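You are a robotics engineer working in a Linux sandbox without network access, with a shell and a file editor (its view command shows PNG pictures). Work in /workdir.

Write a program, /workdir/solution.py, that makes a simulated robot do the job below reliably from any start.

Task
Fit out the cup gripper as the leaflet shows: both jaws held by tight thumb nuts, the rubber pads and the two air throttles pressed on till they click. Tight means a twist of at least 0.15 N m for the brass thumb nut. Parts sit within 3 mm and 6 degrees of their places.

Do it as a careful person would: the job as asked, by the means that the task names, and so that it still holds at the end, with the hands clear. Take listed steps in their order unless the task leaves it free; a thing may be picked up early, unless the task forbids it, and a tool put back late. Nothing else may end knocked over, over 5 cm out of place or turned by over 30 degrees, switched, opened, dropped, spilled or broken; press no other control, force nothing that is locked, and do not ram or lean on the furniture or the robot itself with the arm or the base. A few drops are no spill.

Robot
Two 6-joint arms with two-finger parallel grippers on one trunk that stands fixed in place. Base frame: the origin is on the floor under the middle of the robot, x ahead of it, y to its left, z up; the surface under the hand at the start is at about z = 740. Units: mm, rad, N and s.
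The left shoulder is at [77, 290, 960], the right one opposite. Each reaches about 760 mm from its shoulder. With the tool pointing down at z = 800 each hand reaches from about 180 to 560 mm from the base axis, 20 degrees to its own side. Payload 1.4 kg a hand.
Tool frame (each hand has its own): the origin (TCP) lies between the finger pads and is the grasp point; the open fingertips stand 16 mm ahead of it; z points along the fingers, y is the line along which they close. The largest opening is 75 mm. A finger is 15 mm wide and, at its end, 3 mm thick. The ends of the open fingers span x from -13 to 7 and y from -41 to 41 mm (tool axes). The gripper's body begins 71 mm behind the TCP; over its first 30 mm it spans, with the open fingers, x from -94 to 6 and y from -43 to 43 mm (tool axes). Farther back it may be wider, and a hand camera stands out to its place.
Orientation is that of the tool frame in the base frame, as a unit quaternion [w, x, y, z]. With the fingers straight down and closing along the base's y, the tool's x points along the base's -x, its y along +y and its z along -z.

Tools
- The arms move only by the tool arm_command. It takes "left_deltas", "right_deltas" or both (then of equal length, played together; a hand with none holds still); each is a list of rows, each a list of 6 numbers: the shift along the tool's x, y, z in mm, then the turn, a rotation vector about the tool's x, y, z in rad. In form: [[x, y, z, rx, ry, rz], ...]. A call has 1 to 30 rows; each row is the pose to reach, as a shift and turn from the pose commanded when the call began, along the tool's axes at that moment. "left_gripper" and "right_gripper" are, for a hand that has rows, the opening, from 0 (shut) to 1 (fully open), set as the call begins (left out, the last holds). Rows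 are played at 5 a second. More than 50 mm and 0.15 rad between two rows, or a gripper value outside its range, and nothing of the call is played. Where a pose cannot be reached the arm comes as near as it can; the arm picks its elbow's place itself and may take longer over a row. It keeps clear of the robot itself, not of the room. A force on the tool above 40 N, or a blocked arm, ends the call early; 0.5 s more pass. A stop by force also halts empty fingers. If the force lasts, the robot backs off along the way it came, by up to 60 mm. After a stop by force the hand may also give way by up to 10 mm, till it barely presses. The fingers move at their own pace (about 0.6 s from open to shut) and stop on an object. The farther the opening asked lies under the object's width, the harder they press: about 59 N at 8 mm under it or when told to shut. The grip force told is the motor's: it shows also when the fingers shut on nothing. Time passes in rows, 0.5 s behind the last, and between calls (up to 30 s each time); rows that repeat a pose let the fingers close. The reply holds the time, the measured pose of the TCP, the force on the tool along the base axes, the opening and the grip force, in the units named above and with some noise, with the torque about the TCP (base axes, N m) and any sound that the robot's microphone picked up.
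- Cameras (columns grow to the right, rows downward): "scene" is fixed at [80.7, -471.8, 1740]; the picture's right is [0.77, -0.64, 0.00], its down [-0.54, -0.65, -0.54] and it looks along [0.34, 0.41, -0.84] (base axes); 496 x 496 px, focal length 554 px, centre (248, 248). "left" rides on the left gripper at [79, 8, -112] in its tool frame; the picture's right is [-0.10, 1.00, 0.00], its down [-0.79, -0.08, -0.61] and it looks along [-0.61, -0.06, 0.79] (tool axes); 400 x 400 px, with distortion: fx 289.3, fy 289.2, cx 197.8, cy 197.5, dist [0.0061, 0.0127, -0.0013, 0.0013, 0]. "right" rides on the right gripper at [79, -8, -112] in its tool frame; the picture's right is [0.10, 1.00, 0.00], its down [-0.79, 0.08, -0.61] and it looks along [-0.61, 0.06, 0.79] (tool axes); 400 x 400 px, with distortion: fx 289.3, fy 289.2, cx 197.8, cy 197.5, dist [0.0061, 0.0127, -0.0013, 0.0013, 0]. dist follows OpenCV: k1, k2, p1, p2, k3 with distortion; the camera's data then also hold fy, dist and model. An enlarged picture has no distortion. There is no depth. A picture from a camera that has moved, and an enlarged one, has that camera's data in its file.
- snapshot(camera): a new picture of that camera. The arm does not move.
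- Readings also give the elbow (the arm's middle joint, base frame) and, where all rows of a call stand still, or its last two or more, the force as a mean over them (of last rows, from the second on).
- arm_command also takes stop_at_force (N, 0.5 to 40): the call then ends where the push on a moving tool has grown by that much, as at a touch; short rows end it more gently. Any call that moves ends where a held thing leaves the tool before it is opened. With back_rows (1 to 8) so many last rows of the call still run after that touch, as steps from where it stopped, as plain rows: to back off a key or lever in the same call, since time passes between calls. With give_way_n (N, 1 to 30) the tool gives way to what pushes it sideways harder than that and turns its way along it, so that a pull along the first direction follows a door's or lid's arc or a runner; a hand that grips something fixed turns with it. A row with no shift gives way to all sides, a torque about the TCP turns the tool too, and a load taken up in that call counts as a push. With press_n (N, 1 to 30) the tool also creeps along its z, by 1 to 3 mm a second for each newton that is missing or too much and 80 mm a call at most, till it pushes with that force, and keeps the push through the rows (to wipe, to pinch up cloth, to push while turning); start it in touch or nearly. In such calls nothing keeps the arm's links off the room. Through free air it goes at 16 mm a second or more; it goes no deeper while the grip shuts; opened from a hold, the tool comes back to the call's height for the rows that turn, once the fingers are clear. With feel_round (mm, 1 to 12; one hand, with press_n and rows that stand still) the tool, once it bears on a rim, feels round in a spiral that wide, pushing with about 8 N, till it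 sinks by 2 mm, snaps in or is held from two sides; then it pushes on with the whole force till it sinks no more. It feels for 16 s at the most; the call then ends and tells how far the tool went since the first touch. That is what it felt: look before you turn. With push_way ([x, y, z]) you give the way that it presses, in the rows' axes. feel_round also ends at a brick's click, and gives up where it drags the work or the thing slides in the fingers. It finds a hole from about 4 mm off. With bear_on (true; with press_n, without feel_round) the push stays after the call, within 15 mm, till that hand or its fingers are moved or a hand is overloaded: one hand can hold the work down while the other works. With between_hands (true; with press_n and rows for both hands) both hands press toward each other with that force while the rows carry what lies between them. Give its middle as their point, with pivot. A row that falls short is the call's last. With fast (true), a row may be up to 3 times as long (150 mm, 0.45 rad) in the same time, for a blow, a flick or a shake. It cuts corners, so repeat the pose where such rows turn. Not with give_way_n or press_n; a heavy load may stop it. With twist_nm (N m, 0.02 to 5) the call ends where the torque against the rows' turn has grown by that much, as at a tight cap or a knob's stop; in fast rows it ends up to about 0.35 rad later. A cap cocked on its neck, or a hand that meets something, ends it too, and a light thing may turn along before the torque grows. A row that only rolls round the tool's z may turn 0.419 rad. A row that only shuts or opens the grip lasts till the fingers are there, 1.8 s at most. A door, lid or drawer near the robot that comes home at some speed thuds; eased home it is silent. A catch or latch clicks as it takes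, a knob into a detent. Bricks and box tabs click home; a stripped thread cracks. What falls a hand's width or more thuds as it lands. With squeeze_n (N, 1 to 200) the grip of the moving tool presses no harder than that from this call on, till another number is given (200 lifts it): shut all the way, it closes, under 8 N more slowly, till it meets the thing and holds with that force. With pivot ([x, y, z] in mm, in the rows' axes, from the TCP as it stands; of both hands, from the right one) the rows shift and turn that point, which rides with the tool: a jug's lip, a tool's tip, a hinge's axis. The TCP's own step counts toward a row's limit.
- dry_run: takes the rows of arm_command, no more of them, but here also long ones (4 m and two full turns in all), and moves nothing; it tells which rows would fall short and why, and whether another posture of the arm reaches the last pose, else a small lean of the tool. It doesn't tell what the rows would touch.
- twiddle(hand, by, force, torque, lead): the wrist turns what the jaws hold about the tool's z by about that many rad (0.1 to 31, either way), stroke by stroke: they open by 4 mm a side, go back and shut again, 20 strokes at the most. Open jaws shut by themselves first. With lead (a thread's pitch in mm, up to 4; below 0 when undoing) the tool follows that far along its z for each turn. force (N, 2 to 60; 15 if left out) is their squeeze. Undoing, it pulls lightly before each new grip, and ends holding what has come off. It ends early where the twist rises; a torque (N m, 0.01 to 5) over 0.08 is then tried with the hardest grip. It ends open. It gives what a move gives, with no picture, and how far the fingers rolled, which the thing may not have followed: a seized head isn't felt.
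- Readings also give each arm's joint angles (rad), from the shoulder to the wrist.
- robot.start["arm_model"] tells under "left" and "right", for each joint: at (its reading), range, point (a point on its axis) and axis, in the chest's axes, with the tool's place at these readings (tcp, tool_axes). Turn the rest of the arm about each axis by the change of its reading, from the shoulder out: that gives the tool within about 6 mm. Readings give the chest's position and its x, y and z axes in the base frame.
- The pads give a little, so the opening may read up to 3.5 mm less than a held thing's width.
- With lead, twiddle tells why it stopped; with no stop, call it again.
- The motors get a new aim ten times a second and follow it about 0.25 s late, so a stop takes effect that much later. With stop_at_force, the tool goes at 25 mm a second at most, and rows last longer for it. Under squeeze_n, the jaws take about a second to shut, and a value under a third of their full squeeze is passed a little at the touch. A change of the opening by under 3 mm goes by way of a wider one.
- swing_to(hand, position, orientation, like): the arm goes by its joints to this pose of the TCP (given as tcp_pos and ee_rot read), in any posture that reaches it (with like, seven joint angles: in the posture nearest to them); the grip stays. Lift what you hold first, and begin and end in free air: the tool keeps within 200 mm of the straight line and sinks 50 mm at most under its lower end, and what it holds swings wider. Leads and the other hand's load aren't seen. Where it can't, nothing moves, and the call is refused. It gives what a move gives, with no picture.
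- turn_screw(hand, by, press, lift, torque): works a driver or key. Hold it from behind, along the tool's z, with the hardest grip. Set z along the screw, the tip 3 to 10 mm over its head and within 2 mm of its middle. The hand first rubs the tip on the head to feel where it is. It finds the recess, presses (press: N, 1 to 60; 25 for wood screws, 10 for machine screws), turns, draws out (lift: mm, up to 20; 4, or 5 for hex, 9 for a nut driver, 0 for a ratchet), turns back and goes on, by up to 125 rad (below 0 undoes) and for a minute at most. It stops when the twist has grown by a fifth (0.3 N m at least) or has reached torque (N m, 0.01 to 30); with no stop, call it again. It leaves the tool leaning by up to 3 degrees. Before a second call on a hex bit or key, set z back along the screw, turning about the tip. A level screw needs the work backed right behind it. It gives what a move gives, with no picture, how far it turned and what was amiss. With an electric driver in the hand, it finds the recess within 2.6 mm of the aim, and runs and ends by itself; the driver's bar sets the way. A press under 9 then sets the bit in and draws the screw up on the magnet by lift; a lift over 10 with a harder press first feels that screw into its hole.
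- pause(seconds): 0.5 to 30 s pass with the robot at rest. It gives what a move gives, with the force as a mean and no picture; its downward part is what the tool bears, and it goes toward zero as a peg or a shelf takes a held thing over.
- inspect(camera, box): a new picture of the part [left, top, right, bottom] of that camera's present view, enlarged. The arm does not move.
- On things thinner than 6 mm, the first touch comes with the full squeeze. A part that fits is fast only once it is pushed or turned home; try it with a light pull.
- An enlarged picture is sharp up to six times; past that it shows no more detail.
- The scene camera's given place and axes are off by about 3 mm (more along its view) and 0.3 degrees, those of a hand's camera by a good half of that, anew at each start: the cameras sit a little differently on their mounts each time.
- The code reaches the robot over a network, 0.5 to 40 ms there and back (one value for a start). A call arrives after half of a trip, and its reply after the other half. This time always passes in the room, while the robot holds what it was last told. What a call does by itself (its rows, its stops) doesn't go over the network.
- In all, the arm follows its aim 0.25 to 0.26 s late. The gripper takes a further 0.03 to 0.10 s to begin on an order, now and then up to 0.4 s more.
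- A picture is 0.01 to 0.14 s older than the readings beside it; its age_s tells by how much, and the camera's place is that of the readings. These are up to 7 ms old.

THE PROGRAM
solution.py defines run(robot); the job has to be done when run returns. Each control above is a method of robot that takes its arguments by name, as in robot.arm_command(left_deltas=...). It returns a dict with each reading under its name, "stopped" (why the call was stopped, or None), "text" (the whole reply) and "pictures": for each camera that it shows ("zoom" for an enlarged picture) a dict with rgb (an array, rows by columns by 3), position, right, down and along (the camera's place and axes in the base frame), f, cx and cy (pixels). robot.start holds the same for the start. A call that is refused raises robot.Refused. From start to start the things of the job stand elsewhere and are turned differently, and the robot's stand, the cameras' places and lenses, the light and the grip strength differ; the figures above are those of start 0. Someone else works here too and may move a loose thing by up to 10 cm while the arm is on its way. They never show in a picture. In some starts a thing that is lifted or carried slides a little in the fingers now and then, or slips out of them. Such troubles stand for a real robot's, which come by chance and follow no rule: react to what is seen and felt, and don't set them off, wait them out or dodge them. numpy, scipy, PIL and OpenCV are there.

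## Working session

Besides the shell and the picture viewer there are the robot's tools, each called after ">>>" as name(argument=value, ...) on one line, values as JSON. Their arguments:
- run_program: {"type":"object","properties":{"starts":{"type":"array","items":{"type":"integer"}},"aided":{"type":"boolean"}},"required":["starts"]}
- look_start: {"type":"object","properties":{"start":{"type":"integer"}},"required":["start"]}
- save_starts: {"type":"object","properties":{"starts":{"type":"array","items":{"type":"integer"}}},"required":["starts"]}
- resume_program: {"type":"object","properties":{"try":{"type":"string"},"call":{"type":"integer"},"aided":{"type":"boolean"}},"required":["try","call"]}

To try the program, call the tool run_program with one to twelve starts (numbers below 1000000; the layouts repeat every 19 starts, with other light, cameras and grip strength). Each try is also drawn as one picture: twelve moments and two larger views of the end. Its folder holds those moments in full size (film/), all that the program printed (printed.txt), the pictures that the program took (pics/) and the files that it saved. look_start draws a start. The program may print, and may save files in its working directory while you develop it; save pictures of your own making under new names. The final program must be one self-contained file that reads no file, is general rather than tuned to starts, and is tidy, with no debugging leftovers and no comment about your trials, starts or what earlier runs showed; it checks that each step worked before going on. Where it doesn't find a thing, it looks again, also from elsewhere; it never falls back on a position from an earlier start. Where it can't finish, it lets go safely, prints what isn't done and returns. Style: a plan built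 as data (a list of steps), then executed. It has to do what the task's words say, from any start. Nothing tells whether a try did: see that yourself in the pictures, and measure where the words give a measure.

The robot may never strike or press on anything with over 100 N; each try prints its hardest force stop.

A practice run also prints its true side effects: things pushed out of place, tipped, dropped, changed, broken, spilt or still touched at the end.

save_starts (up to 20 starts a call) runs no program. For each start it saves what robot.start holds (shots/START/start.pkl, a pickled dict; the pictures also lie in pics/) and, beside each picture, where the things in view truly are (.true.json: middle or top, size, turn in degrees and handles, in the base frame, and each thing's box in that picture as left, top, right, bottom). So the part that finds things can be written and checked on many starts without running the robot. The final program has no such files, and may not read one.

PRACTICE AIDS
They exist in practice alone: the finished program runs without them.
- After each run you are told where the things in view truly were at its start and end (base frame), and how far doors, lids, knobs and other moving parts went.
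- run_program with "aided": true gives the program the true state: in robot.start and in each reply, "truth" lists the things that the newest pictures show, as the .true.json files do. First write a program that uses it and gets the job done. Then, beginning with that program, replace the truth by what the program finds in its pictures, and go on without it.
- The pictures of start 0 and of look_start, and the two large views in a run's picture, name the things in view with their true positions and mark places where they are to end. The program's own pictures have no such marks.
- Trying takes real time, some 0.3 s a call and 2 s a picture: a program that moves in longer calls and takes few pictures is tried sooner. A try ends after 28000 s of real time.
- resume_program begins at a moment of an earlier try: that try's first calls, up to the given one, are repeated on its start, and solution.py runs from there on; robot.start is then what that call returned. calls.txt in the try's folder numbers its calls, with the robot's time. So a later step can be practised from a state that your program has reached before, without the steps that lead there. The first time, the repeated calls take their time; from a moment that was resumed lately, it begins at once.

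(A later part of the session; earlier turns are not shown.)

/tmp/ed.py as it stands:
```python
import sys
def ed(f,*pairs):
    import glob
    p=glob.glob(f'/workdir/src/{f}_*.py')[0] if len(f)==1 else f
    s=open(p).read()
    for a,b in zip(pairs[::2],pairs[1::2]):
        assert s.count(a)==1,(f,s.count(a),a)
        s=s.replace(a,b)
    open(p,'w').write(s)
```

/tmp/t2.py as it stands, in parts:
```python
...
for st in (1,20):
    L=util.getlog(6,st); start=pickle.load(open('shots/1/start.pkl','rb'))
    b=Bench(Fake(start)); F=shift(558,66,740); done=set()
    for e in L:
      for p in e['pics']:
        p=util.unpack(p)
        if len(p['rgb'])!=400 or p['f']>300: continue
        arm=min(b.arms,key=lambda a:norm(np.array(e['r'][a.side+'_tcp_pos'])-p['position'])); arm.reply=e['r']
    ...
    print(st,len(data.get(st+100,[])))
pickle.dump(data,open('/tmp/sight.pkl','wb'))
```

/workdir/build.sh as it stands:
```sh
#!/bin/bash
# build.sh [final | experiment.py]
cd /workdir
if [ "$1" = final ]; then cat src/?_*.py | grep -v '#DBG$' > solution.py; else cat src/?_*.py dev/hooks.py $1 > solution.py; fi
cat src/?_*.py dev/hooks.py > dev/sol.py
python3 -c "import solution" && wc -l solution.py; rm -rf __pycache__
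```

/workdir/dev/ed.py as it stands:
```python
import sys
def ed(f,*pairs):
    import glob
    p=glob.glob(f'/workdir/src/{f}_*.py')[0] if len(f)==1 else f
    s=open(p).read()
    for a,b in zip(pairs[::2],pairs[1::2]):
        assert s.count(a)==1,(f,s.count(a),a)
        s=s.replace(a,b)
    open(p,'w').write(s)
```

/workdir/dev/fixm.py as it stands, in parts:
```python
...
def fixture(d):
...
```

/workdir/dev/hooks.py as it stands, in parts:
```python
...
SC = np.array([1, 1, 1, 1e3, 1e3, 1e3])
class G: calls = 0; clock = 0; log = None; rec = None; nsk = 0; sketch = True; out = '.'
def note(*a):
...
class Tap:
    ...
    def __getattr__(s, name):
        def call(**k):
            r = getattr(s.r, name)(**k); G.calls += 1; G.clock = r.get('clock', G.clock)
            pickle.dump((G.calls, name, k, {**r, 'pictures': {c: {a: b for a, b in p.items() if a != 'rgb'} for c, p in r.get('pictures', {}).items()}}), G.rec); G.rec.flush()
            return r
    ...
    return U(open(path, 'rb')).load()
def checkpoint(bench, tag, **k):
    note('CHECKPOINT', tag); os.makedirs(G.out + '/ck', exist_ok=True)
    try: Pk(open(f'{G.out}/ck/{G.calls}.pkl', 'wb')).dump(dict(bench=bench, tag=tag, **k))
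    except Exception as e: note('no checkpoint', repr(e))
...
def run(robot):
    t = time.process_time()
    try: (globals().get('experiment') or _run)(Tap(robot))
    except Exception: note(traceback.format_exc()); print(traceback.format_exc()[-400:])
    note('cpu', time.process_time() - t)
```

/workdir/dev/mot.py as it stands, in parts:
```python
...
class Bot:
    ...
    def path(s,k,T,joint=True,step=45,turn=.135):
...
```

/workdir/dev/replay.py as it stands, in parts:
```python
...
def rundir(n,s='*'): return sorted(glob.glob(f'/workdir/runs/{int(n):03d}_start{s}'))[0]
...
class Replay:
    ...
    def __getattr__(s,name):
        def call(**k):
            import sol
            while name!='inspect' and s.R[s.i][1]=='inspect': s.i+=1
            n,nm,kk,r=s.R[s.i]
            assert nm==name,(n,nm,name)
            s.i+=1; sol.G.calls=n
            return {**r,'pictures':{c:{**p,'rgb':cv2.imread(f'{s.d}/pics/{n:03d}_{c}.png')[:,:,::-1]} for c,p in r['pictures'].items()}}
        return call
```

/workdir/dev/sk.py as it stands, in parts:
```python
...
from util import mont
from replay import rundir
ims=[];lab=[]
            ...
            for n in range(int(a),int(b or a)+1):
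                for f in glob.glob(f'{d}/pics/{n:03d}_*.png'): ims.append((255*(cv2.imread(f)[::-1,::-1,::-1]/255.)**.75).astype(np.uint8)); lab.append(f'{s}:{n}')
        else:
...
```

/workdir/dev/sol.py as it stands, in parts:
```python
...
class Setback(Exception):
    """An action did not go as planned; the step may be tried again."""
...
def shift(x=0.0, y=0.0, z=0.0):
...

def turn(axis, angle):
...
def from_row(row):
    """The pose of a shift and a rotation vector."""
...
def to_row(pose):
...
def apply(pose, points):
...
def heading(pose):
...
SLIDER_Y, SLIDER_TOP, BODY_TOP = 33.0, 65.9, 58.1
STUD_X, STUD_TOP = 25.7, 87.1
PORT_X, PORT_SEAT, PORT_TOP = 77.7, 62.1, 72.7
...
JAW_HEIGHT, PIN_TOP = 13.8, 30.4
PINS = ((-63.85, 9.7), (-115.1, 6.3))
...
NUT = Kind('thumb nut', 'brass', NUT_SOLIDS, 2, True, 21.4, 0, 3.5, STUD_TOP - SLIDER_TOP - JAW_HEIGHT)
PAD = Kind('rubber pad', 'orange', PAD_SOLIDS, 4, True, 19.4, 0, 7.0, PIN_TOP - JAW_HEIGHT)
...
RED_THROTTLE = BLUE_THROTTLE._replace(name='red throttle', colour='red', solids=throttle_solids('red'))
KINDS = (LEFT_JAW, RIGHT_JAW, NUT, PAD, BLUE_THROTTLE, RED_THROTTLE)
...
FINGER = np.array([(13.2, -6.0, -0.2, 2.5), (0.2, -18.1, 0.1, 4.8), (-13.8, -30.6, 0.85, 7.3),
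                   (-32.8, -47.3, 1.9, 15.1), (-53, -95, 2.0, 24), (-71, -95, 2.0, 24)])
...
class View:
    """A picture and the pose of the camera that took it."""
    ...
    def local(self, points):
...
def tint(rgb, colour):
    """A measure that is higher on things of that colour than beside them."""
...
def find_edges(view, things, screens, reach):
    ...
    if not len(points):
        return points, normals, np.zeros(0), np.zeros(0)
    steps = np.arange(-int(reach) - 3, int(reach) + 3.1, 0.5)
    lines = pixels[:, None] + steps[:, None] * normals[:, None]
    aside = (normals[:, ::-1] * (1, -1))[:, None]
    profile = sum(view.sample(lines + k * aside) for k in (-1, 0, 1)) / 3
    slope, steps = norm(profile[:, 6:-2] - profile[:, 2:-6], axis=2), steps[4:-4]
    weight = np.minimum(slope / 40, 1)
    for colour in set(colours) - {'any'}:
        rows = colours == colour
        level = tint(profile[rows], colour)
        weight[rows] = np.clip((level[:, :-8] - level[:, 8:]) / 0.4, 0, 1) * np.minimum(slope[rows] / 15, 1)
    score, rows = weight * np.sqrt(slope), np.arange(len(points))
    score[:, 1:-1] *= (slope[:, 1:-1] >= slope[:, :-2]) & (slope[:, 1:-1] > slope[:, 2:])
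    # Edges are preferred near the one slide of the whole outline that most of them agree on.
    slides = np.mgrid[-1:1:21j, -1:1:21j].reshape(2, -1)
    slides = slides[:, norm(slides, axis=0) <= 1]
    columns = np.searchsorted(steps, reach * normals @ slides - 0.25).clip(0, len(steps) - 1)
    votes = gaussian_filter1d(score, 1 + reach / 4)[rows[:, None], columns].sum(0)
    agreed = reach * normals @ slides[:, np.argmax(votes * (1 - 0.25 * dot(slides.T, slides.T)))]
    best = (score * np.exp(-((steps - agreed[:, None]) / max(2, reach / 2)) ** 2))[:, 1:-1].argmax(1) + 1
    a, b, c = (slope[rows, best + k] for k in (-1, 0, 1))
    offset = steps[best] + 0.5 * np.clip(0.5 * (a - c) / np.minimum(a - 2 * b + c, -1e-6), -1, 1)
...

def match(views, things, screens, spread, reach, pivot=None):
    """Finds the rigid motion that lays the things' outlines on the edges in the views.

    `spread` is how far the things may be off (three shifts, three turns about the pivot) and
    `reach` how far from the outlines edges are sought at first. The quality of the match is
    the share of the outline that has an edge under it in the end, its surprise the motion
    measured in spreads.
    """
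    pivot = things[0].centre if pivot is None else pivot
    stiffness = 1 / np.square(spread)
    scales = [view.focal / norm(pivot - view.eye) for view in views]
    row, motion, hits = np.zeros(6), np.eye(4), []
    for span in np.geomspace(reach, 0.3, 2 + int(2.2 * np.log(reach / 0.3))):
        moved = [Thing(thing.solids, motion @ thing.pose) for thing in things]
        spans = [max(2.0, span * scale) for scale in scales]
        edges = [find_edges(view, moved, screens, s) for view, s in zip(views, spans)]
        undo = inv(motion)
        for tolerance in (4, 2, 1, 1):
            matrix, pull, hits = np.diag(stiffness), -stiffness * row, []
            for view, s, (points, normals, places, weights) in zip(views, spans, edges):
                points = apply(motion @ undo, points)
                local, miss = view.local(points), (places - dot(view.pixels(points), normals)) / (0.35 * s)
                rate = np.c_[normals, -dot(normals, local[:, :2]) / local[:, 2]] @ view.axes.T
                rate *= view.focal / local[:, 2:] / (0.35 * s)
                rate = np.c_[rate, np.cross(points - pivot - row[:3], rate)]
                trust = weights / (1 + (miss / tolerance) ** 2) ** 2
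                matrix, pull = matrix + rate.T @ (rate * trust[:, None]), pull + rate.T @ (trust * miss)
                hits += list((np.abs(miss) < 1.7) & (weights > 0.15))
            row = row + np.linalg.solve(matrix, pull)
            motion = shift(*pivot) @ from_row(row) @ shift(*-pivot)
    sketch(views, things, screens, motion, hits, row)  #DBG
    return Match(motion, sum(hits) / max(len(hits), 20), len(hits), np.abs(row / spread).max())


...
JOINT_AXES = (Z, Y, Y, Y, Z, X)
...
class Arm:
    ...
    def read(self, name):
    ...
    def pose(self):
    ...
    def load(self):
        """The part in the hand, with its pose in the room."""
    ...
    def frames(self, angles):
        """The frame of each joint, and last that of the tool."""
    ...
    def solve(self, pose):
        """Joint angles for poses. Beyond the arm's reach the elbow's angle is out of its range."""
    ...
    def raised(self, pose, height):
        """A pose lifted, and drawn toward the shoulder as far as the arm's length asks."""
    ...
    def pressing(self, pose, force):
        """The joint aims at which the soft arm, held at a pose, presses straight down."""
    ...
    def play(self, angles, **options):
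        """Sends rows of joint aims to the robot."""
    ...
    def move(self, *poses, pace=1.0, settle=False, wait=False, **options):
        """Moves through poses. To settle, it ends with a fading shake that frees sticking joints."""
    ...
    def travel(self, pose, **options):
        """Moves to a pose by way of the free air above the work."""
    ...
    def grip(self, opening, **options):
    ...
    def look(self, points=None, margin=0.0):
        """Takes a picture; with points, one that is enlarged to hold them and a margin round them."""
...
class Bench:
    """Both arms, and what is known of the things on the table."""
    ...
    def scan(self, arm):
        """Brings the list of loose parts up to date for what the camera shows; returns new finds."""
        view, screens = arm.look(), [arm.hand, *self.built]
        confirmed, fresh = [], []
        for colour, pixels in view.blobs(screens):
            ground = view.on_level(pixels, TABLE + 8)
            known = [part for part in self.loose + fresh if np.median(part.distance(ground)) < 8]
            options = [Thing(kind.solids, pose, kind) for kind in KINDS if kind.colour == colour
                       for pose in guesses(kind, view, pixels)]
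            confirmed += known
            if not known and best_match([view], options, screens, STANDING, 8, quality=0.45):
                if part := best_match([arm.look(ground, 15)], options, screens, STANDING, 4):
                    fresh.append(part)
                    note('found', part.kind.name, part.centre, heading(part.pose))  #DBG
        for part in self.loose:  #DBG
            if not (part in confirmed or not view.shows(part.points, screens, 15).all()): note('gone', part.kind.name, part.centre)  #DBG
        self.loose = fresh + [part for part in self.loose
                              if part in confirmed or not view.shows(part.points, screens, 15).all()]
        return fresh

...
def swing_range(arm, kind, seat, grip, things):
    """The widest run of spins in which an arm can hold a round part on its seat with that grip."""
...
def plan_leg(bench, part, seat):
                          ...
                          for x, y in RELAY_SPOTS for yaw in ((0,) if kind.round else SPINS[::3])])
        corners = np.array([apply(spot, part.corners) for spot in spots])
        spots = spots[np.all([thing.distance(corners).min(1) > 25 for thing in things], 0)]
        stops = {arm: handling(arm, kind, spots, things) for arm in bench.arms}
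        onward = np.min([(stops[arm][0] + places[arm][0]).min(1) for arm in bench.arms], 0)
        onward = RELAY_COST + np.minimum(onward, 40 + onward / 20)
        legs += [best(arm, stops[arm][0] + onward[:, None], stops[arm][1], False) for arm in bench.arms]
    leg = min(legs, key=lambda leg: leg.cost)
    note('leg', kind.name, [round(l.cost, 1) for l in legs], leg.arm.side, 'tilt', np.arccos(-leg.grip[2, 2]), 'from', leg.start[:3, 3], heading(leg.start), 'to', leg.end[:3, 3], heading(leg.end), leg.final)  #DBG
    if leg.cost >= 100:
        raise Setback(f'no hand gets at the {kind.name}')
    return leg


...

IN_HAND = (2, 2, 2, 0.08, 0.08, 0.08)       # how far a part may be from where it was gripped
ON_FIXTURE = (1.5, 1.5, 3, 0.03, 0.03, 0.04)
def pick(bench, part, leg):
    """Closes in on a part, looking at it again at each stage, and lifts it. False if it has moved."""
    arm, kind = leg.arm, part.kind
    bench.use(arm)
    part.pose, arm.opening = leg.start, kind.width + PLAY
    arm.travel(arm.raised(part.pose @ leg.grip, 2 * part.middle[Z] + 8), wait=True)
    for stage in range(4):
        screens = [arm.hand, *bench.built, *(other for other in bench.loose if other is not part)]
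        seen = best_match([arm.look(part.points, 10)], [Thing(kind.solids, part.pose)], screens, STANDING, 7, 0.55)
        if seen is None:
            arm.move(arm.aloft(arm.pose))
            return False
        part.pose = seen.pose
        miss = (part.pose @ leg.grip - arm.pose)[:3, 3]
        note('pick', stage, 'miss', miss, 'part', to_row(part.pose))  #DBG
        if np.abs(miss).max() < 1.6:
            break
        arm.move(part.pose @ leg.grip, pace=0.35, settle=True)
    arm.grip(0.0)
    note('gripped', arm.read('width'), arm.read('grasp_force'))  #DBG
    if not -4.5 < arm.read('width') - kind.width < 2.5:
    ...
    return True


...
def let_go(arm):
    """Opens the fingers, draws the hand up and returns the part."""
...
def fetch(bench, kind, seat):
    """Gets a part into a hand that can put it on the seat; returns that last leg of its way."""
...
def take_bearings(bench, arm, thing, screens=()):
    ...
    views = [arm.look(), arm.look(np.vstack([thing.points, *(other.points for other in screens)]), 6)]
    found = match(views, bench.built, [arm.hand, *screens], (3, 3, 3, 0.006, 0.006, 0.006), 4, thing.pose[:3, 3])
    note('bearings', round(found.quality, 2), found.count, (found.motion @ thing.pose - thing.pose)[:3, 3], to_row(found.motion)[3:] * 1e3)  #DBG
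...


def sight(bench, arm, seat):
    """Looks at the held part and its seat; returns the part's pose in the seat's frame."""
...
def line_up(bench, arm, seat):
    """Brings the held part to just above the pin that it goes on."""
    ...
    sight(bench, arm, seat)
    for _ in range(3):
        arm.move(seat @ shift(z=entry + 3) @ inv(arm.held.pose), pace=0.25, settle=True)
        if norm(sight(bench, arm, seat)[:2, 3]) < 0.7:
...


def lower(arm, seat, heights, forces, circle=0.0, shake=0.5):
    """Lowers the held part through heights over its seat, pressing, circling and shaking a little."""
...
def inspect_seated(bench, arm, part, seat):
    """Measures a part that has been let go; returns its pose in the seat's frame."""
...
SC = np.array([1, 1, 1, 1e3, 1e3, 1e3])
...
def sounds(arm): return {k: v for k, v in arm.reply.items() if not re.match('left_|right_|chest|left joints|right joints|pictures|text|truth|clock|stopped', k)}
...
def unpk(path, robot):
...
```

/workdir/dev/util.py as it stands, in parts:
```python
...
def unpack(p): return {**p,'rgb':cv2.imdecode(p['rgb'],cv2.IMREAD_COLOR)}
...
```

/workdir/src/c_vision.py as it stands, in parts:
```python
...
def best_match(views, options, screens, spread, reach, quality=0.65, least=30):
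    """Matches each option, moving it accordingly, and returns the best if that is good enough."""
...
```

```bash
cd /workdir; python3 - <<'E'
s=open('/tmp/t2.py').read()
s=s.replace("""    for e in L:
      for p in e['pics']:
        p=util.unpack(p)
""","""    for e in L[1:]:
      e=dict(r=e[1],pics=e[2][:1])
      for p in e['pics']:
""")
s=s.replace("pickle.dump(data,","""for st in (0,1,9):
    d=replay.rundir(12,st); import glob
    b=unpk(sorted(glob.glob(d+'/ck/*'))[0],None); data[st]=[(a.sign,q,h) for a,q,h in b.sightings]
pickle.dump(data,""")
open('/tmp/t2.py','w').write(s)
E
python3 /tmp/t2.py
cat > /tmp/t3.py <<'E'
import sys; sys.path.insert(0,'dev')
import pickle
from sol import *
class Fake:
    def __init__(s,st): s.start=st
b=Bench(Fake(pickle.load(open('shots/1/start.pkl','rb')))); A={1:b.arms[0],-1:b.arms[1]}
data=pickle.load(open('/tmp/sight.pkl','rb')); keys=list(data)
def feats(arm,q):
    Fr=arm.frames(q); com=(Fr[-1]@shift(-30,0,-110))[...,:3,3]
    lev=lambda p:np.stack([-np.cross(f[...,:3,a],p-f[...,:3,3])[...,2]*np.ones(len(q)) for f,a in zip(Fr,JOINT_AXES)],-1)
    return lev(com),lev(Fr[2][...,:3,3]),lev(Fr[3][...,:3,3])
def sag(arm,q,c,mode):
    h,el,wr=feats(arm,q); d=np.zeros_like(q)
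    if mode>=1: d[:,1]=c[0]*h[:,1]; d[:,2]=c[1]*h[:,2]; d[:,3]=c[2]*h[:,3]; d[:,4]=c[3]*h[:,4]; d[:,5]=c[4]*h[:,5]
    if mode>=2: d[:,1]+=c[5]*el[:,1]; d[:,2]+=c[6]*wr[:,2]
    if mode>=3: d+=(q-[0,.5,1.5,1,0,0])*c[7:13]*100
    return d*1e-5
for mode in range(4):
    def res(x,show=False):
        c=x[:13]; out=[c*1e-3]; E=[]
        for i,k in enumerate(keys):
            v=x[13+15*i:28+15*i]; F=shift(560+v[12],v[13],740)@turn(Z,v[14])
            for g in (1,-1):
                q=np.array([s[1] for s in data[k] if s[0]==g]); H=np.array([s[2] for s in data[k] if s[0]==g])
                e=to_row(inv(A[g].frames(q+(v[:6] if g>0 else v[6:12])+sag(A[g],q,c,mode))[-1])@F@H); E.append(e); out.append((e/np.repeat([.8,.003],3)).ravel())
                if show and mode in(0,1): print('  ',k,g,len(e),(e*SC).std(0),(v[:6] if g>0 else v[6:12])*1e3)
            out.append(v[:12]/.03)
        if show: print(mode,(np.vstack(E)*SC).std(0),c)
        return np.concatenate(out)
    r=least_squares(res,np.zeros(13+15*len(keys)),loss='soft_l1',f_scale=2,x_scale='jac'); res(r.x,True)
E
python3 /tmp/t3.py
```

```text
1 28
20 28Traceback (most recent call last):
  File "/tmp/t2.py", line 26, in <module>
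    b=unpk(sorted(glob.glob(d+'/ck/*'))[0],None); data[st]=[(a.sign,q,h) for a,q,h in b.sightings]
                                                                                      ^^^^^^^^^^^
AttributeError: 'dict' object has no attribute 'sightings'
Traceback (most recent call last):
  File "/tmp/t3.py", line 7, in <module>
    data=pickle.load(open('/tmp/sight.pkl','rb')); keys=list(data)
                     ~~~~^^^^^^^^^^^^^^^^^^^^^^^
FileNotFoundError: [Errno 2] No such file or directory: '/tmp/sight.pkl'
```

```bash
cd /workdir; sed -i "s/\[0\],None); data/[0],None)['bench']; data/" /tmp/t2.py; python3 /tmp/t2.py; python3 /tmp/t3.py
```

```text
1 28
20 28
   101 1 14 [0.45 0.74 0.62 1.5  3.   2.34] [-12.72   4.12  -5.64 -28.9    5.02  23.34]
   101 -1 14 [0.42 1.05 0.29 1.49 2.13 3.51] [ -1.11   8.8   -6.54   3.67 -32.07 -10.76]
   120 1 14 [0.69 0.74 0.55 1.21 2.6  2.22] [-12.45   3.17  -6.48 -25.33   3.61  27.56]
   120 -1 14 [0.45 1.12 0.32 1.47 1.88 3.46] [ -1.31   7.61  -5.11   4.34 -30.4  -13.95]
   0 1 3 [0.43 0.66 0.86 0.93 0.12 0.38] [ 9.37  9.36 -3.28 25.04  2.64 67.25]
   0 -1 3 [0.41 0.71 0.85 2.01 1.79 1.  ] [  9.03   2.37  -0.36  -2.73  -0.68 -16.93]
   1 1 3 [0.4  0.82 0.72 3.   0.89 0.29] [-16.22  -0.37  -0.07 -31.37   9.42  18.67]
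   1 -1 3 [0.24 0.74 0.56 2.19 1.49 1.42] [ -1.72   1.78   3.67  -0.82 -34.28 -10.59]
   9 1 3 [0.4  0.45 1.04 2.34 1.79 0.28] [13.87  1.12  5.27  3.89  8.07 19.49]
   9 -1 3 [0.26 0.56 0.46 2.15 0.84 1.29] [  6.76  -5.02   7.15 -32.16   6.71  17.61]
0 [0.51 0.88 0.57 1.75 2.25 2.61] [0. 0. 0. 0. 0. 0. 0. 0. 0. 0. 0. 0. 0.]
   101 1 14 [0.54 0.74 0.53 1.52 2.04 2.42] [-11.84  -3.64  -2.51 -31.28   5.    24.01]
   101 -1 14 [0.45 1.08 0.27 1.64 1.42 3.57] [ -1.34   1.11  -4.69   0.29 -31.61 -11.05]
   120 1 14 [0.77 0.75 0.38 1.24 1.91 2.32] [-11.59  -5.06  -2.74 -27.84   3.75  28.13]
   120 -1 14 [0.47 1.15 0.38 1.87 1.15 3.47] [ -1.34  -0.11  -3.17   1.   -30.05 -14.19]
   0 1 3 [0.48 0.54 0.49 1.17 0.32 0.65] [ 9.27  0.16  4.3  19.7   2.95 66.56]
   0 -1 3 [0.37 0.64 0.68 1.13 1.85 0.86] [  9.55  -7.34   6.69  -7.15  -0.76 -16.17]
   1 1 3 [0.41 0.72 0.37 2.21 0.92 0.6 ] [-16.05  -9.55   7.65 -35.89   9.94  18.13]
   1 -1 3 [0.34 0.63 0.35 1.28 1.63 0.97] [ -0.99  -7.74  10.28  -5.83 -34.47  -9.75]
   9 1 3 [0.46 0.31 0.72 1.54 1.79 0.42] [13.12 -8.5  12.12 -0.7   8.57 19.04]
   9 -1 3 [0.2  0.41 0.24 1.38 0.63 1.41] [  6.82 -15.15  15.41 -36.67   6.75  17.82]
1 [0.55 0.88 0.44 1.67 1.65 2.65] [  2.12  -2.14  10.38 -13.04 207.72   0.     0.     0.    -0.     0.    -0.    -0.     0.  ]
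2 [0.54 0.87 0.44 1.67 1.65 2.61] [ -2.42   7.54   3.27 -13.03 212.72   5.24  -9.74   0.    -0.    -0.    -0.     0.     0.  ]
3 [0.4  0.85 0.43 1.65 1.61 1.87] [ -2.57  -1.83   0.85  19.8  222.25   8.56   1.68   5.49  -3.39   6.65   0.15  13.82  -2.18]
```

```bash
cd /workdir/dev; python3 - <<'E'
from ed import ed
ed('/workdir/dev/hooks.py',"r = getattr(s.r, name)(**k); G.calls += 1;","t = time.time(); r = getattr(s.r, name)(**k); G.real[name] = G.real.get(name, 0) + time.time() - t; G.calls += 1;","class G: calls","class G: real = {}; calls","note('cpu', time.process_time() - t)","note('cpu', time.process_time() - t, {k: round(v) for k, v in G.real.items()})",
"def checkpoint(","""def obs(arm, part):
    with open(G.out + '/obs.pkl', 'ab') as f: pickle.dump((G.calls, arm.sign, arm.solve(arm.reading), part.kind.name, apply(inv(arm.pose), part.centre), part.middle[2]), f)
def checkpoint(""","print(traceback.format_exc()[-400:])","print(traceback.format_exc()[-100:])")
ed('e',"part.centre, heading(part.pose))  #DBG","part.centre, heading(part.pose)); obs(arm, part)  #DBG","[round(l.cost, 1) for l in legs]","np.array([l.cost for l in legs])")
ed('f',"'part', to_row(part.pose))  #DBG","'part', to_row(part.pose)); obs(arm, part)  #DBG","    for _ in range(3):\n        arm.move(seat","    for _ in range(2):\n        arm.move(seat","< 0.7:","< 1.5:","entry + 3) @","entry + 4) @")
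E
cat > /tmp/e.py <<'E'
def experiment(robot):
    bench = unpk('/workdir/runs/012_start0/ck/175.pkl', robot)['bench']; G.calls = 175
    for name, kind, seat in (('pad', PAD, bench.fitted['right jaw'].pose @ shift(PINS[0][0], -PINS[0][1], JAW_HEIGHT)), ('red', RED_THROTTLE, bench.fixture.pose @ shift(PORT_X, -SLIDER_Y, PORT_SEAT))):
        leg = fetch(bench, kind, seat); arm, entry = leg.arm, kind.entry
        arm.travel(arm.raised(leg.end @ inv(arm.held.pose), entry + 14), wait=True)
        checkpoint(bench, 'hover ' + name, leg=leg)
        line_up(bench, arm, leg.end)
        lower(arm, leg.end, np.linspace(entry + 2, entry - 5, 7), 0)
        z = sight(bench, arm, leg.end)[2, 3]; f0 = 0
        try:
            for f in (2, 4, 7, 10, 13, 16):
                lower(arm, leg.end, z, np.linspace(f0, f, 5)[1:], shake=0.3); f0 = f
                z = sight(bench, arm, leg.end)[2, 3]
            lower(arm, leg.end, z, np.linspace(f0, 0, 8))
        except Setback as e: note(e)
        checkpoint(bench, 'pressed ' + name, leg=leg)
        part = let_go(arm); inspect_seated(bench, arm, part, leg.end); bench.fitted[name] = part
    leg = fetch(bench, NUT, bench.fixture.pose @ shift(STUD_X, -SLIDER_Y, SLIDER_TOP + JAW_HEIGHT)); arm, entry = leg.arm, NUT.entry
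    arm.travel(arm.raised(leg.end @ inv(arm.held.pose), entry + 14), wait=True)
    line_up(bench, arm, leg.end)
    checkpoint(bench, 'nut lined up', leg=leg)
    lower(arm, leg.end, np.linspace(entry + 2, entry - 5, 7), 0)
    z = sight(bench, arm, leg.end)[2, 3]
    lower(arm, leg.end, z, np.linspace(1, 3, 5))
    z = sight(bench, arm, leg.end)[2, 3]
E
cd ..; ./build.sh /tmp/e.py
```

```text
1189 solution.py
```

>>> resume_program(try="012_start0", call=175)

```text
start 0: the program ran to its end; ended at 202 s after 15 calls; force stops 0; side effects: gripper pad1 is still touched; picture: runs/013_start0/film.png
truly, at the start (base frame, mm): left gripper jaw middle [423.0, -113.0, 755.0], turned -101.0 degrees; right gripper jaw middle [410.0, 144.0, 755.0], turned 75.0 degrees; brass thumb nut middle [451.0, -280.0, 747.0], turned 2.0 degrees; brass thumb nut middle [475.0, -397.0, 747.0], turned 121.0 degrees; rubber grip pad middle [374.0, 396.0, 752.0], turned -85.0 degrees; rubber grip pad middle [436.0, 208.0, 752.0], turned -123.0 degrees; rubber grip pad middle [483.0, 233.0, 752.0], turned -88.0 degrees; rubber grip pad middle [589.0, 288.0, 752.0], turned 114.0 degrees; blue air throttle middle [556.0, -444.0, 757.0], turned -81.0 degrees; red air throttle middle [629.0, -151.0, 757.0], turned -8.0 degrees
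truly, at the end (base frame, mm): left gripper jaw middle [528.0, 59.0, 821.0], turned -90.0 degrees; right gripper jaw middle [528.0, -19.0, 821.0], turned -90.0 degrees; brass thumb nut middle [451.0, -280.0, 747.0], turned 2.0 degrees; brass thumb nut middle [475.0, -397.0, 747.0], turned 121.0 degrees; rubber grip pad middle [374.0, 396.0, 752.0], turned -85.0 degrees; rubber grip pad middle [527.0, -21.0, 864.0], turned -153.0 degrees; rubber grip pad middle [483.0, 233.0, 752.0], turned -88.0 degrees; rubber grip pad middle [589.0, 288.0, 752.0], turned 114.0 degrees; blue air throttle middle [556.0, -444.0, 757.0], turned -81.0 degrees; red air throttle middle [629.0, -151.0, 757.0], turned -8.0 degrees; gripper leaflet middle [797.0, -100.0, 873.0], turned -96.0 degrees
rs as it was taken')
<run_path>.Setback: the rubber pad does not sit in the fingers as it was taken
```

```bash
cd /workdir; ls runs | tail -2; grep -v "held moved" runs/013*/notes.txt | cut -c1-200
```

```text
012_start9
013_start0
[179 189s] found rubber pad [429.63 213.27 754.78] 0.004
[180 189s] leg rubber pad [1.88 3.72] left tilt 0.5 from [429.39 213.37 742.13] -0.171 to [523.47 -17.63 819.49] -0.692 True
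[182 192s] pick 0 miss [  0.73   1.82 -37.25] part [430.29 214.35 740.02   0.01   0.02  -0.17]
[184 196s] pick 1 miss [-0.03 -0.61  0.52] part [429.74 212.77 740.04   0.01   0.02  -0.18]
[185 197s] gripped 18.0 59.3
[188 202s] CHECKPOINT hover pad
[190 202s] bearings 0.93 452 [-1.02 -2.2   1.03] [-5.84 -3.57  0.66]
[190 202s] Traceback (most recent call last):
  File "solution.py", line 1162, in run
    try: (globals().get('experiment') or _run)(Tap(robot))
         ~~~~~~~~~~~~~~~~~~~~~~~~~~~~~~~~~~~~~^^^^^^^^^^^^
  File "solution.py", line 1171, in experiment
    line_up(bench, arm, leg.end)
    ~~~~~~~^^^^^^^^^^^^^^^^^^^^^
  File "solution.py", line 1046, in line_up
    sight(bench, arm, seat)
    ~~~~~^^^^^^^^^^^^^^^^^^
  File "solution.py", line 1038, in sight
    check_grip(arm, take_bearings(bench, arm, Thing(arm.held.solids, seat), [arm.load])[1:], [])
    ~~~~~~~~~~^^^^^^^^^^^^^^^^^^^^^^^^^^^^^^^^^^^^^^^^^^^^^^^^^^^^^^^^^^^^^^^^^^^^^^^^^^^^^^^^^^
  File "solution.py", line 985, in check_grip
    raise Setback(f'the {arm.held.kind.name} does not sit in the fingers as it was taken')
<run_path>.Setback: the rubber pad does not sit in the fingers as it was taken

[190 202s] cpu 1.156 {'arm_command': 47, 'inspect': 11}
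```

```bash
cd /workdir; ls runs/013_start0/pics | head -8; head -3 runs/013_start0/calls.txt; tail -3 runs/013_start0/calls.txt; grep "held moved" runs/013*/notes.txt; dev/sk.py 4 400 13:0:182,184,187,190
```

```text
201_zoom.json
201_zoom.png
205_zoom.json
205_zoom.png
206_zoom.json
206_zoom.png
207_zoom.json
207_zoom.png
1 0.8 s arm_command
2 1.5 s swing_to
3 4.4 s arm_command
188 202.1 s arm_command
189 202.1 s inspect
190 202.1 s inspect
[187 198s] held moved [ 0.2   0.49  0.05 53.77 -0.05 24.63]
6
```

View /tmp/a.png

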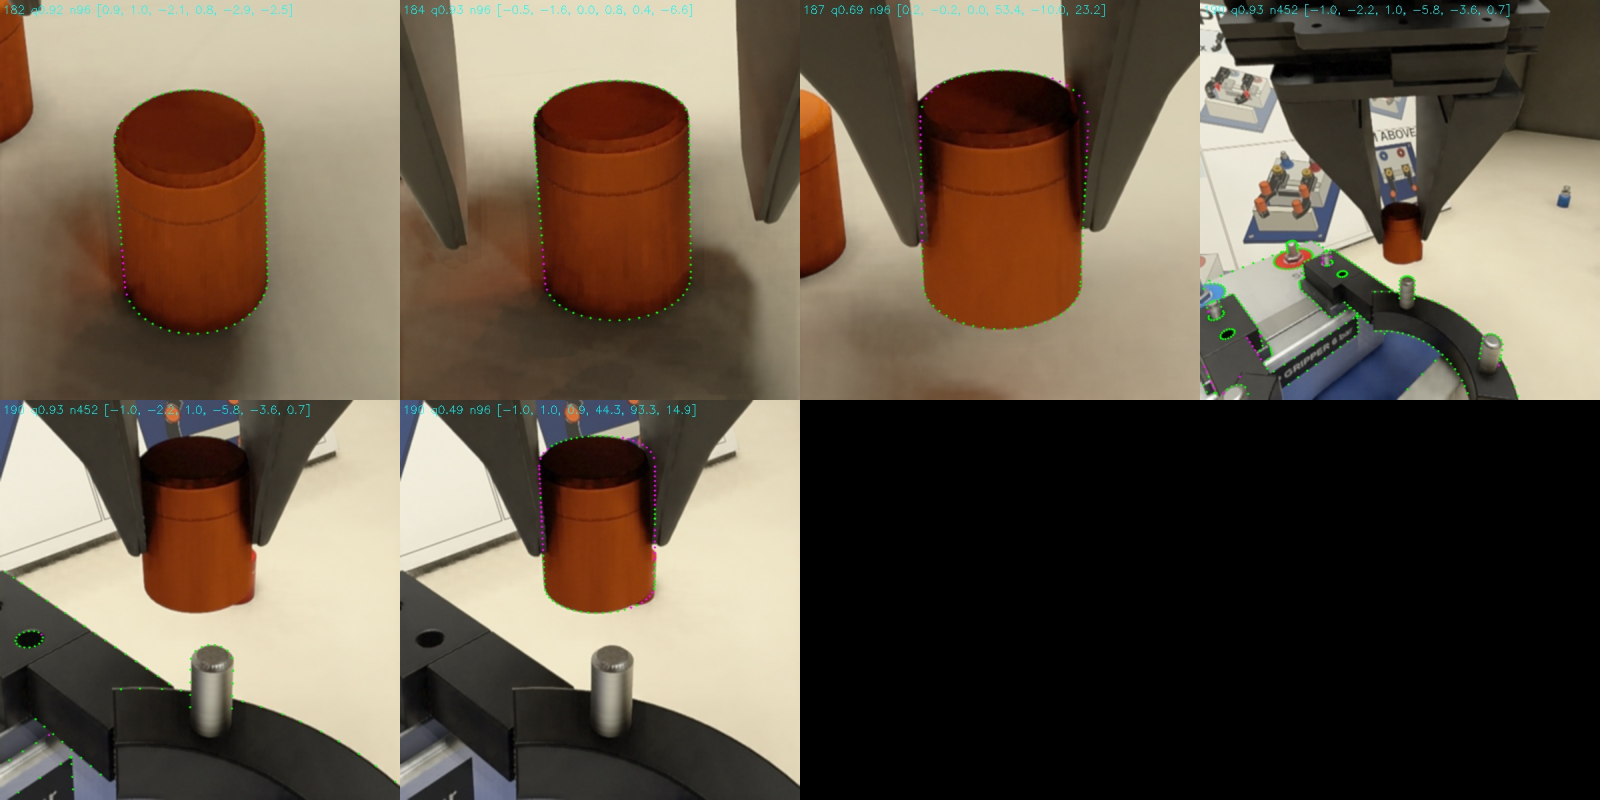

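```bash
cd /workdir/dev; python3 - <<'E'
from ed import ed
ed('c','''    for colour in set(colours) - {'any'}:
        rows = colours == colour
        level = tint(profile[rows], colour)
        weight[rows] = np.clip((level[:, :-8] - level[:, 8:]) / 0.4, 0, 1) * np.minimum(slope[rows] / 15, 1)
''','''    for colour in set(colours) - {'any'}:
        rows = colours == colour
        level, dark = tint(profile[rows], colour), tint(profile[rows], 'dark')
        shaded = np.clip(2 - profile[rows][:, :-8].sum(2) / 35, 0, 1)      # deep shade has no colour to tell
        drop = np.maximum(level[:, :-8] - level[:, 8:], shaded * (dark[:, :-8] - dark[:, 8:]))
        weight[rows] = np.clip(drop / 0.4, 0, 1) * np.minimum(slope[rows] / 15, 1)
''',
'''def match(views, things, screens, spread, reach, pivot=None):''','''def match(views, things, screens, spread, reach, frame=None):''',
'(three shifts, three turns about the pivot) and\n    `reach` how','(three shifts and three turns in `frame`, or\n    about the first thing\'s middle) and `reach` how',
'''    pivot = things[0].centre if pivot is None else pivot
''','''    frame = things[0].pose @ shift(*things[0].middle) if frame is None else frame
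''','norm(pivot - view.eye)','norm(frame[:3, 3] - view.eye)',
'''/ local[:, 2]] @ view.axes.T
''','''/ local[:, 2]] @ view.axes.T @ frame[:3, :3]
''','np.cross(points - pivot - row[:3], rate)','np.cross(apply(inv(frame), points) - row[:3], rate)',
'shift(*pivot) @ from_row(row) @ shift(*-pivot)','frame @ from_row(row) @ inv(frame)')
ed('f','4, thing.pose[:3, 3])','4, thing.pose)','IN_HAND = (2, 2, 2, 0.08, 0.08, 0.08)    ','IN_HAND = (2, 0.7, 2, 0.01, 0.06, 0.02)  ')
ed('/workdir/dev/replay.py',"s.i=at","s.i=at; s.files=dict(zip([r[0] for r in s.R if r[1]=='inspect'],sorted(glob.glob(d+'/pics/*_zoom.png'),key=lambda f:int(os.path.basename(f).split('_')[0]))))\n    def seek(s,call): s.i=[r[0] for r in s.R].index(call+1); return s","f'{s.d}/pics/{n:03d}_{c}.png'","s.files[n]")
ed('/workdir/dev/sk.py',"from replay import rundir","from replay import rundir,Replay","for f in glob.glob(f'{d}/pics/{n:03d}_*.png'): ims","for f in [f for k_,f in FL.items() if k_==n]: ims","            a,_,b=","            FL=Replay(d).files; a,_,b=")
# keep every match's input for offline study
ed('/workdir/dev/hooks.py',"def checkpoint(","""_match, _vinit = match, View.__init__
def _v(s, picture, pose): _vinit(s, picture, pose); s.call = G.calls
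View.__init__ = _v
def match(views, things, screens, spread, reach, frame=None):
    m = _match(views, things, screens, spread, reach, frame)
    if G.rec:
        nm = lambda t: (next((k.name for k in KINDS if k.solids is t.solids), None) or (t.kind.name if t.kind else 'fixture' if len(t.solids) > 12 else round(2 * (t.solids[1].corners[0, 1] - FINGER[0, 2]), 2)), t.pose)
        with open('matches.pkl', 'ab') as f: pickle.dump(dict(views=[(v.call, v.focal, v.middle, v.axes, v.eye) for v in views], things=[nm(t) for t in things], screens=[nm(t) for t in screens], spread=spread, reach=reach, frame=frame, m=tuple(m), by=[f.name for f in traceback.extract_stack()[-5:-1]]), f)
    return m
def checkpoint(""")
E
cd ..; ./build.sh; cat > /tmp/t4.py <<'E'
import sys; sys.path.insert(0,'dev')
import sol,shutil
from sol import *
import replay
G.log=sys.stdout; G.out='/tmp'; shutil.rmtree('/tmp/sk',ignore_errors=True)
R=replay.Replay(replay.rundir(13,0))
exec(open('/tmp/e.py').read(),sol.__dict__)
try: sol.experiment(R)
except IndexError: pass
E
python3 /tmp/t4.py; dev/sk.py 4 400 t:0:182,184,187 t:0:190:-1
```

```text
1175 solution.py
[179 0s] gone rubber pad [477.22 236.74 755.12]Traceback (most recent call last):
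  File "/tmp/t4.py", line 8, in <module>
    try: sol.experiment(R)
         ~~~~~~~~~~~~~~^^^
  File "<string>", line 4, in experiment
  File "/workdir/dev/sol.py", line 1013, in fetch
    part = part or bench.find(kind)
                   ~~~~~~~~~~^^^^^^
  File "/workdir/dev/sol.py", line 861, in find
    for part in self.scan(arm):
                ~~~~~~~~~^^^^^
  File "/workdir/dev/sol.py", line 837, in scan
    if part := best_match([arm.look(ground, 15)], options, screens, STANDING, 4):
                           ~~~~~~~~^^^^^^^^^^^^
  File "/workdir/dev/sol.py", line 721, in look
    reply = self.robot.inspect(camera=self.side, box=np.r_[middle - half, middle + half].tolist())
  File "/workdir/dev/replay.py", line 18, in call
    assert nm==name,(n,nm,name)
           ^^^^^^^^
AssertionError: (185, 'arm_command', 'inspect')
Traceback (most recent call last):
  File "/workdir/dev/sk.py", line 17, in <module>
    for f in ([F[int(k[0])]] if k else F):
               ~^^^^^^^^^^^
IndexError: list index out of range
```

View /tmp/a.png

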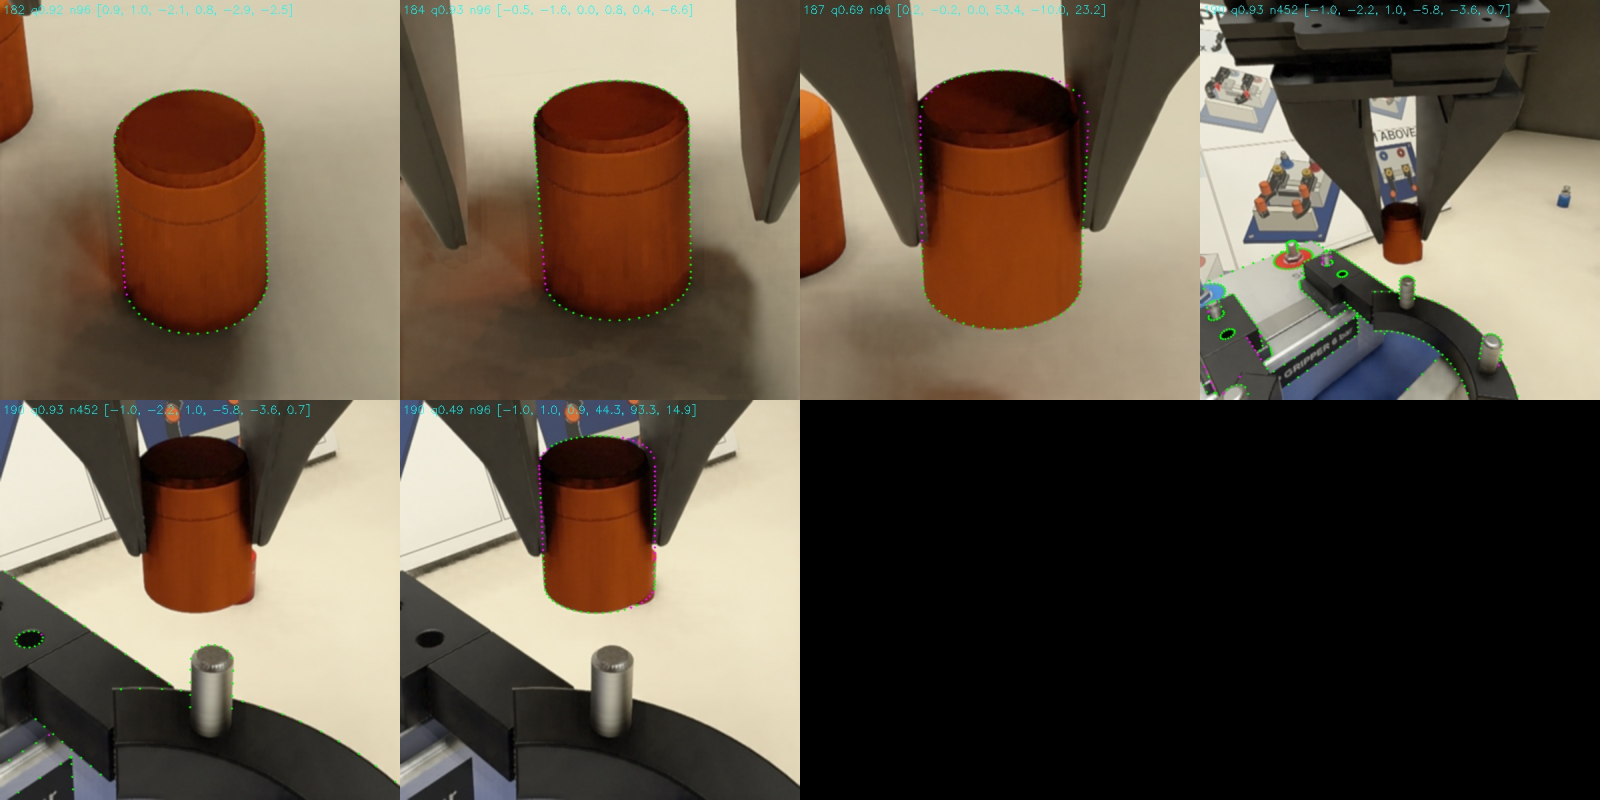

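```bash
cd /workdir/dev; python3 - <<'E'
from ed import ed
ed('/workdir/dev/replay.py',"if r[1]=='inspect'],sorted","if r[1]=='inspect'][::-1],sorted",".split('_')[0]))))",".split('_')[0]))[::-1]))")
E
cd ..; ls runs/013_start0/pics/*.png | xargs -n1 basename | tr '\n' ' '; python3 /tmp/t4.py; dev/sk.py 4 400 t:0:182,184,187 t:0:190:-1
```

```text
201_zoom.png 205_zoom.png 206_zoom.png 207_zoom.png 209_zoom.png 211_zoom.png 214_zoom.png 217_zoom.png 218_zoom.png [179 0s] found rubber pad [429.63 213.27 754.78] 0.001
[180 0s] leg rubber pad [1.88 3.72] left tilt 0.5 from [429.39 213.37 742.13] -0.173 to [523.47 -17.63 819.49] -0.692 True
[182 0s] pick 0 miss [  0.73   1.83 -37.25] part [430.29 214.35 740.02   0.01   0.02  -0.18]
[184 0s] pick 1 miss [-0.03 -0.64  0.54] part [429.71 212.79 740.05   0.01   0.02  -0.18]
[185 0s] gripped 18.0 59.3
[187 0s] held moved [ 0.21  0.28  0.05  2.36 -1.46 -0.73]
[188 0s] CHECKPOINT hover pad
[190 0s] bearings 0.93 452 [-1.02 -2.2   1.03] [-5.84 -3.57  0.66]
[190 0s] held moved [-2.47 -0.22  0.9  19.83 89.15 -6.36]
[190 0s] sight [ -2.43   2.65  33.48 -24.09  89.3  -25.2 ] F [-0.2  0.   0.7]
4
```

View /tmp/a.png

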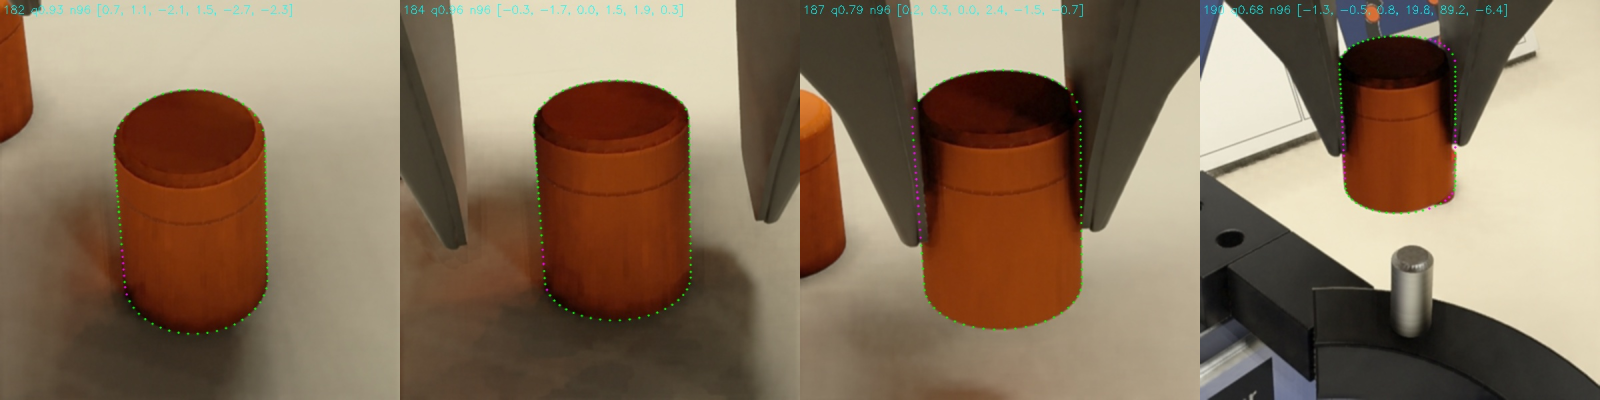

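```bash
cd /workdir/dev; python3 - <<'E'
from ed import ed
ed('f','''    seen = best_match(views, [arm.load], [arm.hand, *screens], IN_HAND, 4, 0.5)
    if seen is None:
        raise Setback(f'the {arm.held.kind.name} does not sit in the fingers as it was taken')
    note('held moved', to_row(inv(arm.load.pose) @ seen.pose) * SC)  #DBG
    arm.held.pose = inv(arm.pose) @ seen.pose
''','''    kept = match(views, [arm.load], [arm.hand, *screens], np.multiply(IN_HAND, 0.03), 0.4)
    slid = match(views, [arm.load], [arm.hand, *screens], IN_HAND, 5)
    found = slid if slid.quality > kept.quality + 0.15 else kept
    note('held', kept.quality, slid.quality, to_row(inv(arm.load.pose) @ found.motion @ arm.load.pose) * SC)  #DBG
    if found.quality < 0.45:
        raise Setback(f'the {arm.held.kind.name} does not sit in the fingers as it was taken')
    arm.held.pose = inv(arm.pose) @ found.motion @ arm.load.pose
''')
E
cd ..; ./build.sh; python3 /tmp/t4.py | tail -4
cat > /tmp/e.py <<'E'
_sight = sight
def sight(bench, arm, seat):
    try: return _sight(bench, arm, seat)
    except Setback as e: note('!!', e); return inv(seat) @ arm.load.pose
def experiment(robot):
    bench = unpk('/workdir/runs/012_start0/ck/175.pkl', robot)['bench']; G.calls = 175
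    for name, kind, seat in (('pad', PAD, bench.fitted['right jaw'].pose @ shift(PINS[1][0], -PINS[1][1], JAW_HEIGHT)), ('red', RED_THROTTLE, bench.fixture.pose @ shift(PORT_X, -SLIDER_Y, PORT_SEAT))):
      try:
        leg = fetch(bench, kind, seat); arm, entry = leg.arm, kind.entry
        arm.travel(arm.raised(leg.end @ inv(arm.held.pose), entry + 14), wait=True)
        checkpoint(bench, 'hover ' + name, leg=leg)
        line_up(bench, arm, leg.end)
        lower(arm, leg.end, np.linspace(entry + 2, entry - 5, 7), 0)
        z = sight(bench, arm, leg.end)[2, 3]; f0 = 0
        try:
            for f in (2, 4, 7, 10, 13, 16):
                lower(arm, leg.end, z, np.linspace(f0, f, 5)[1:], shake=0.3); f0 = f
                z = sight(bench, arm, leg.end)[2, 3]
            lower(arm, leg.end, z, np.linspace(f0, 0, 8))
        except Setback as e: note(e)
        checkpoint(bench, 'pressed ' + name, leg=leg)
        part = let_go(arm); inspect_seated(bench, arm, part, leg.end); bench.fitted[name] = part
      except Setback as e: note('!!', e)
    leg = fetch(bench, NUT, bench.fixture.pose @ shift(STUD_X, -SLIDER_Y, SLIDER_TOP + JAW_HEIGHT)); arm, entry = leg.arm, NUT.entry
    arm.travel(arm.raised(leg.end @ inv(arm.held.pose), entry + 14), wait=True)
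    line_up(bench, arm, leg.end)
    checkpoint(bench, 'nut lined up', leg=leg)
    lower(arm, leg.end, np.linspace(entry + 2, entry - 5, 7), 0)
    z = sight(bench, arm, leg.end)[2, 3]
    lower(arm, leg.end, z, np.linspace(1, 3, 5))
    z = sight(bench, arm, leg.end)[2, 3]
    span = np.ptp(swing_range(arm, NUT, leg.end, leg.grip, bench.built)); note('span', span)
    ease = lambda n: (1 - np.cos(np.arange(1, n + 1) * np.pi / n)) / 2
    for k in range(8):
        arm.play([arm.pressing(leg.end @ turn(Z, -a) @ shift(z=z) @ inv(arm.held.pose), 2 * (a < span)) for a in np.r_[ease(9), 1] * span], fast=True)
        note('turned', arm.read('torque'), arm.read('force'), arm.read('width'), sounds(arm))
        z = sight(bench, arm, leg.end @ turn(Z, -span))[2, 3]
        arm.grip(NUT.width + 10)
        note('open', to_row(inv(leg.end @ turn(Z, -span)) @ arm.load.pose) * SC)
        arm.play([arm.pressing(leg.end @ turn(Z, -a) @ shift(z=z) @ inv(arm.held.pose), 0) for a in (1 - np.r_[ease(8), 1]) * span], fast=True)
        note('back', arm.read('torque'), arm.read('force'), to_row(inv(leg.end) @ arm.load.pose) * SC); arm.look(arm.load.points, 8)
        arm.grip(NUT.width - 3.5); note('grip', arm.read('width'), arm.read('grasp_force'))
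    checkpoint(bench, 'nut 8', leg=leg)
E
./build.sh /tmp/e.py
```

```text
1177 solution.py
[188 0s] CHECKPOINT hover pad
[190 0s] bearings 0.93 452 [-1.02 -2.2   1.03] [-5.84 -3.57  0.66]
[190 0s] held 0.573 0.677 [ 0.01 -0.01  0.01 -0.   -0.02 -0.  ]
[190 0s] sight [  0.05   2.78  32.58 -44.69   0.45 -16.85] F [-0.2  0.   0.7]
1220 solution.py
```

>>> resume_program(try="012_start0", call=175)

```text
start 0: the program ran to its end; ended at 353 s after 166 calls; force stops 0; side effects: none; picture: runs/014_start0/film.png
truly, at the start (base frame, mm): left gripper jaw middle [423.0, -113.0, 755.0], turned -101.0 degrees; right gripper jaw middle [410.0, 144.0, 755.0], turned 75.0 degrees; brass thumb nut middle [451.0, -280.0, 747.0], turned 2.0 degrees; brass thumb nut middle [475.0, -397.0, 747.0], turned 121.0 degrees; rubber grip pad middle [374.0, 396.0, 752.0], turned -85.0 degrees; rubber grip pad middle [436.0, 208.0, 752.0], turned -123.0 degrees; rubber grip pad middle [483.0, 233.0, 752.0], turned -88.0 degrees; rubber grip pad middle [589.0, 288.0, 752.0], turned 114.0 degrees; blue air throttle middle [556.0, -444.0, 757.0], turned -81.0 degrees; red air throttle middle [629.0, -151.0, 757.0], turned -8.0 degrees
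truly, at the end (base frame, mm): left gripper jaw middle [528.0, 59.0, 821.0], turned -90.0 degrees; right gripper jaw middle [529.0, -18.0, 821.0], turned -91.0 degrees; brass thumb nut middle [588.0, -13.0, 832.0], turned 134.0 degrees; brass thumb nut middle [475.0, -397.0, 747.0], turned 121.0 degrees; rubber grip pad middle [374.0, 396.0, 752.0], turned -85.0 degrees; rubber grip pad middle [483.0, 233.0, 752.0], turned -88.0 degrees; rubber grip pad middle [589.0, 288.0, 752.0], turned 114.0 degrees; blue air throttle middle [556.0, -444.0, 757.0], turned -81.0 degrees; red air throttle middle [640.0, -13.0, 820.0], turned 7.0 degrees; gripper leaflet middle [797.0, -100.0, 873.0], turned -96.0 degrees
```

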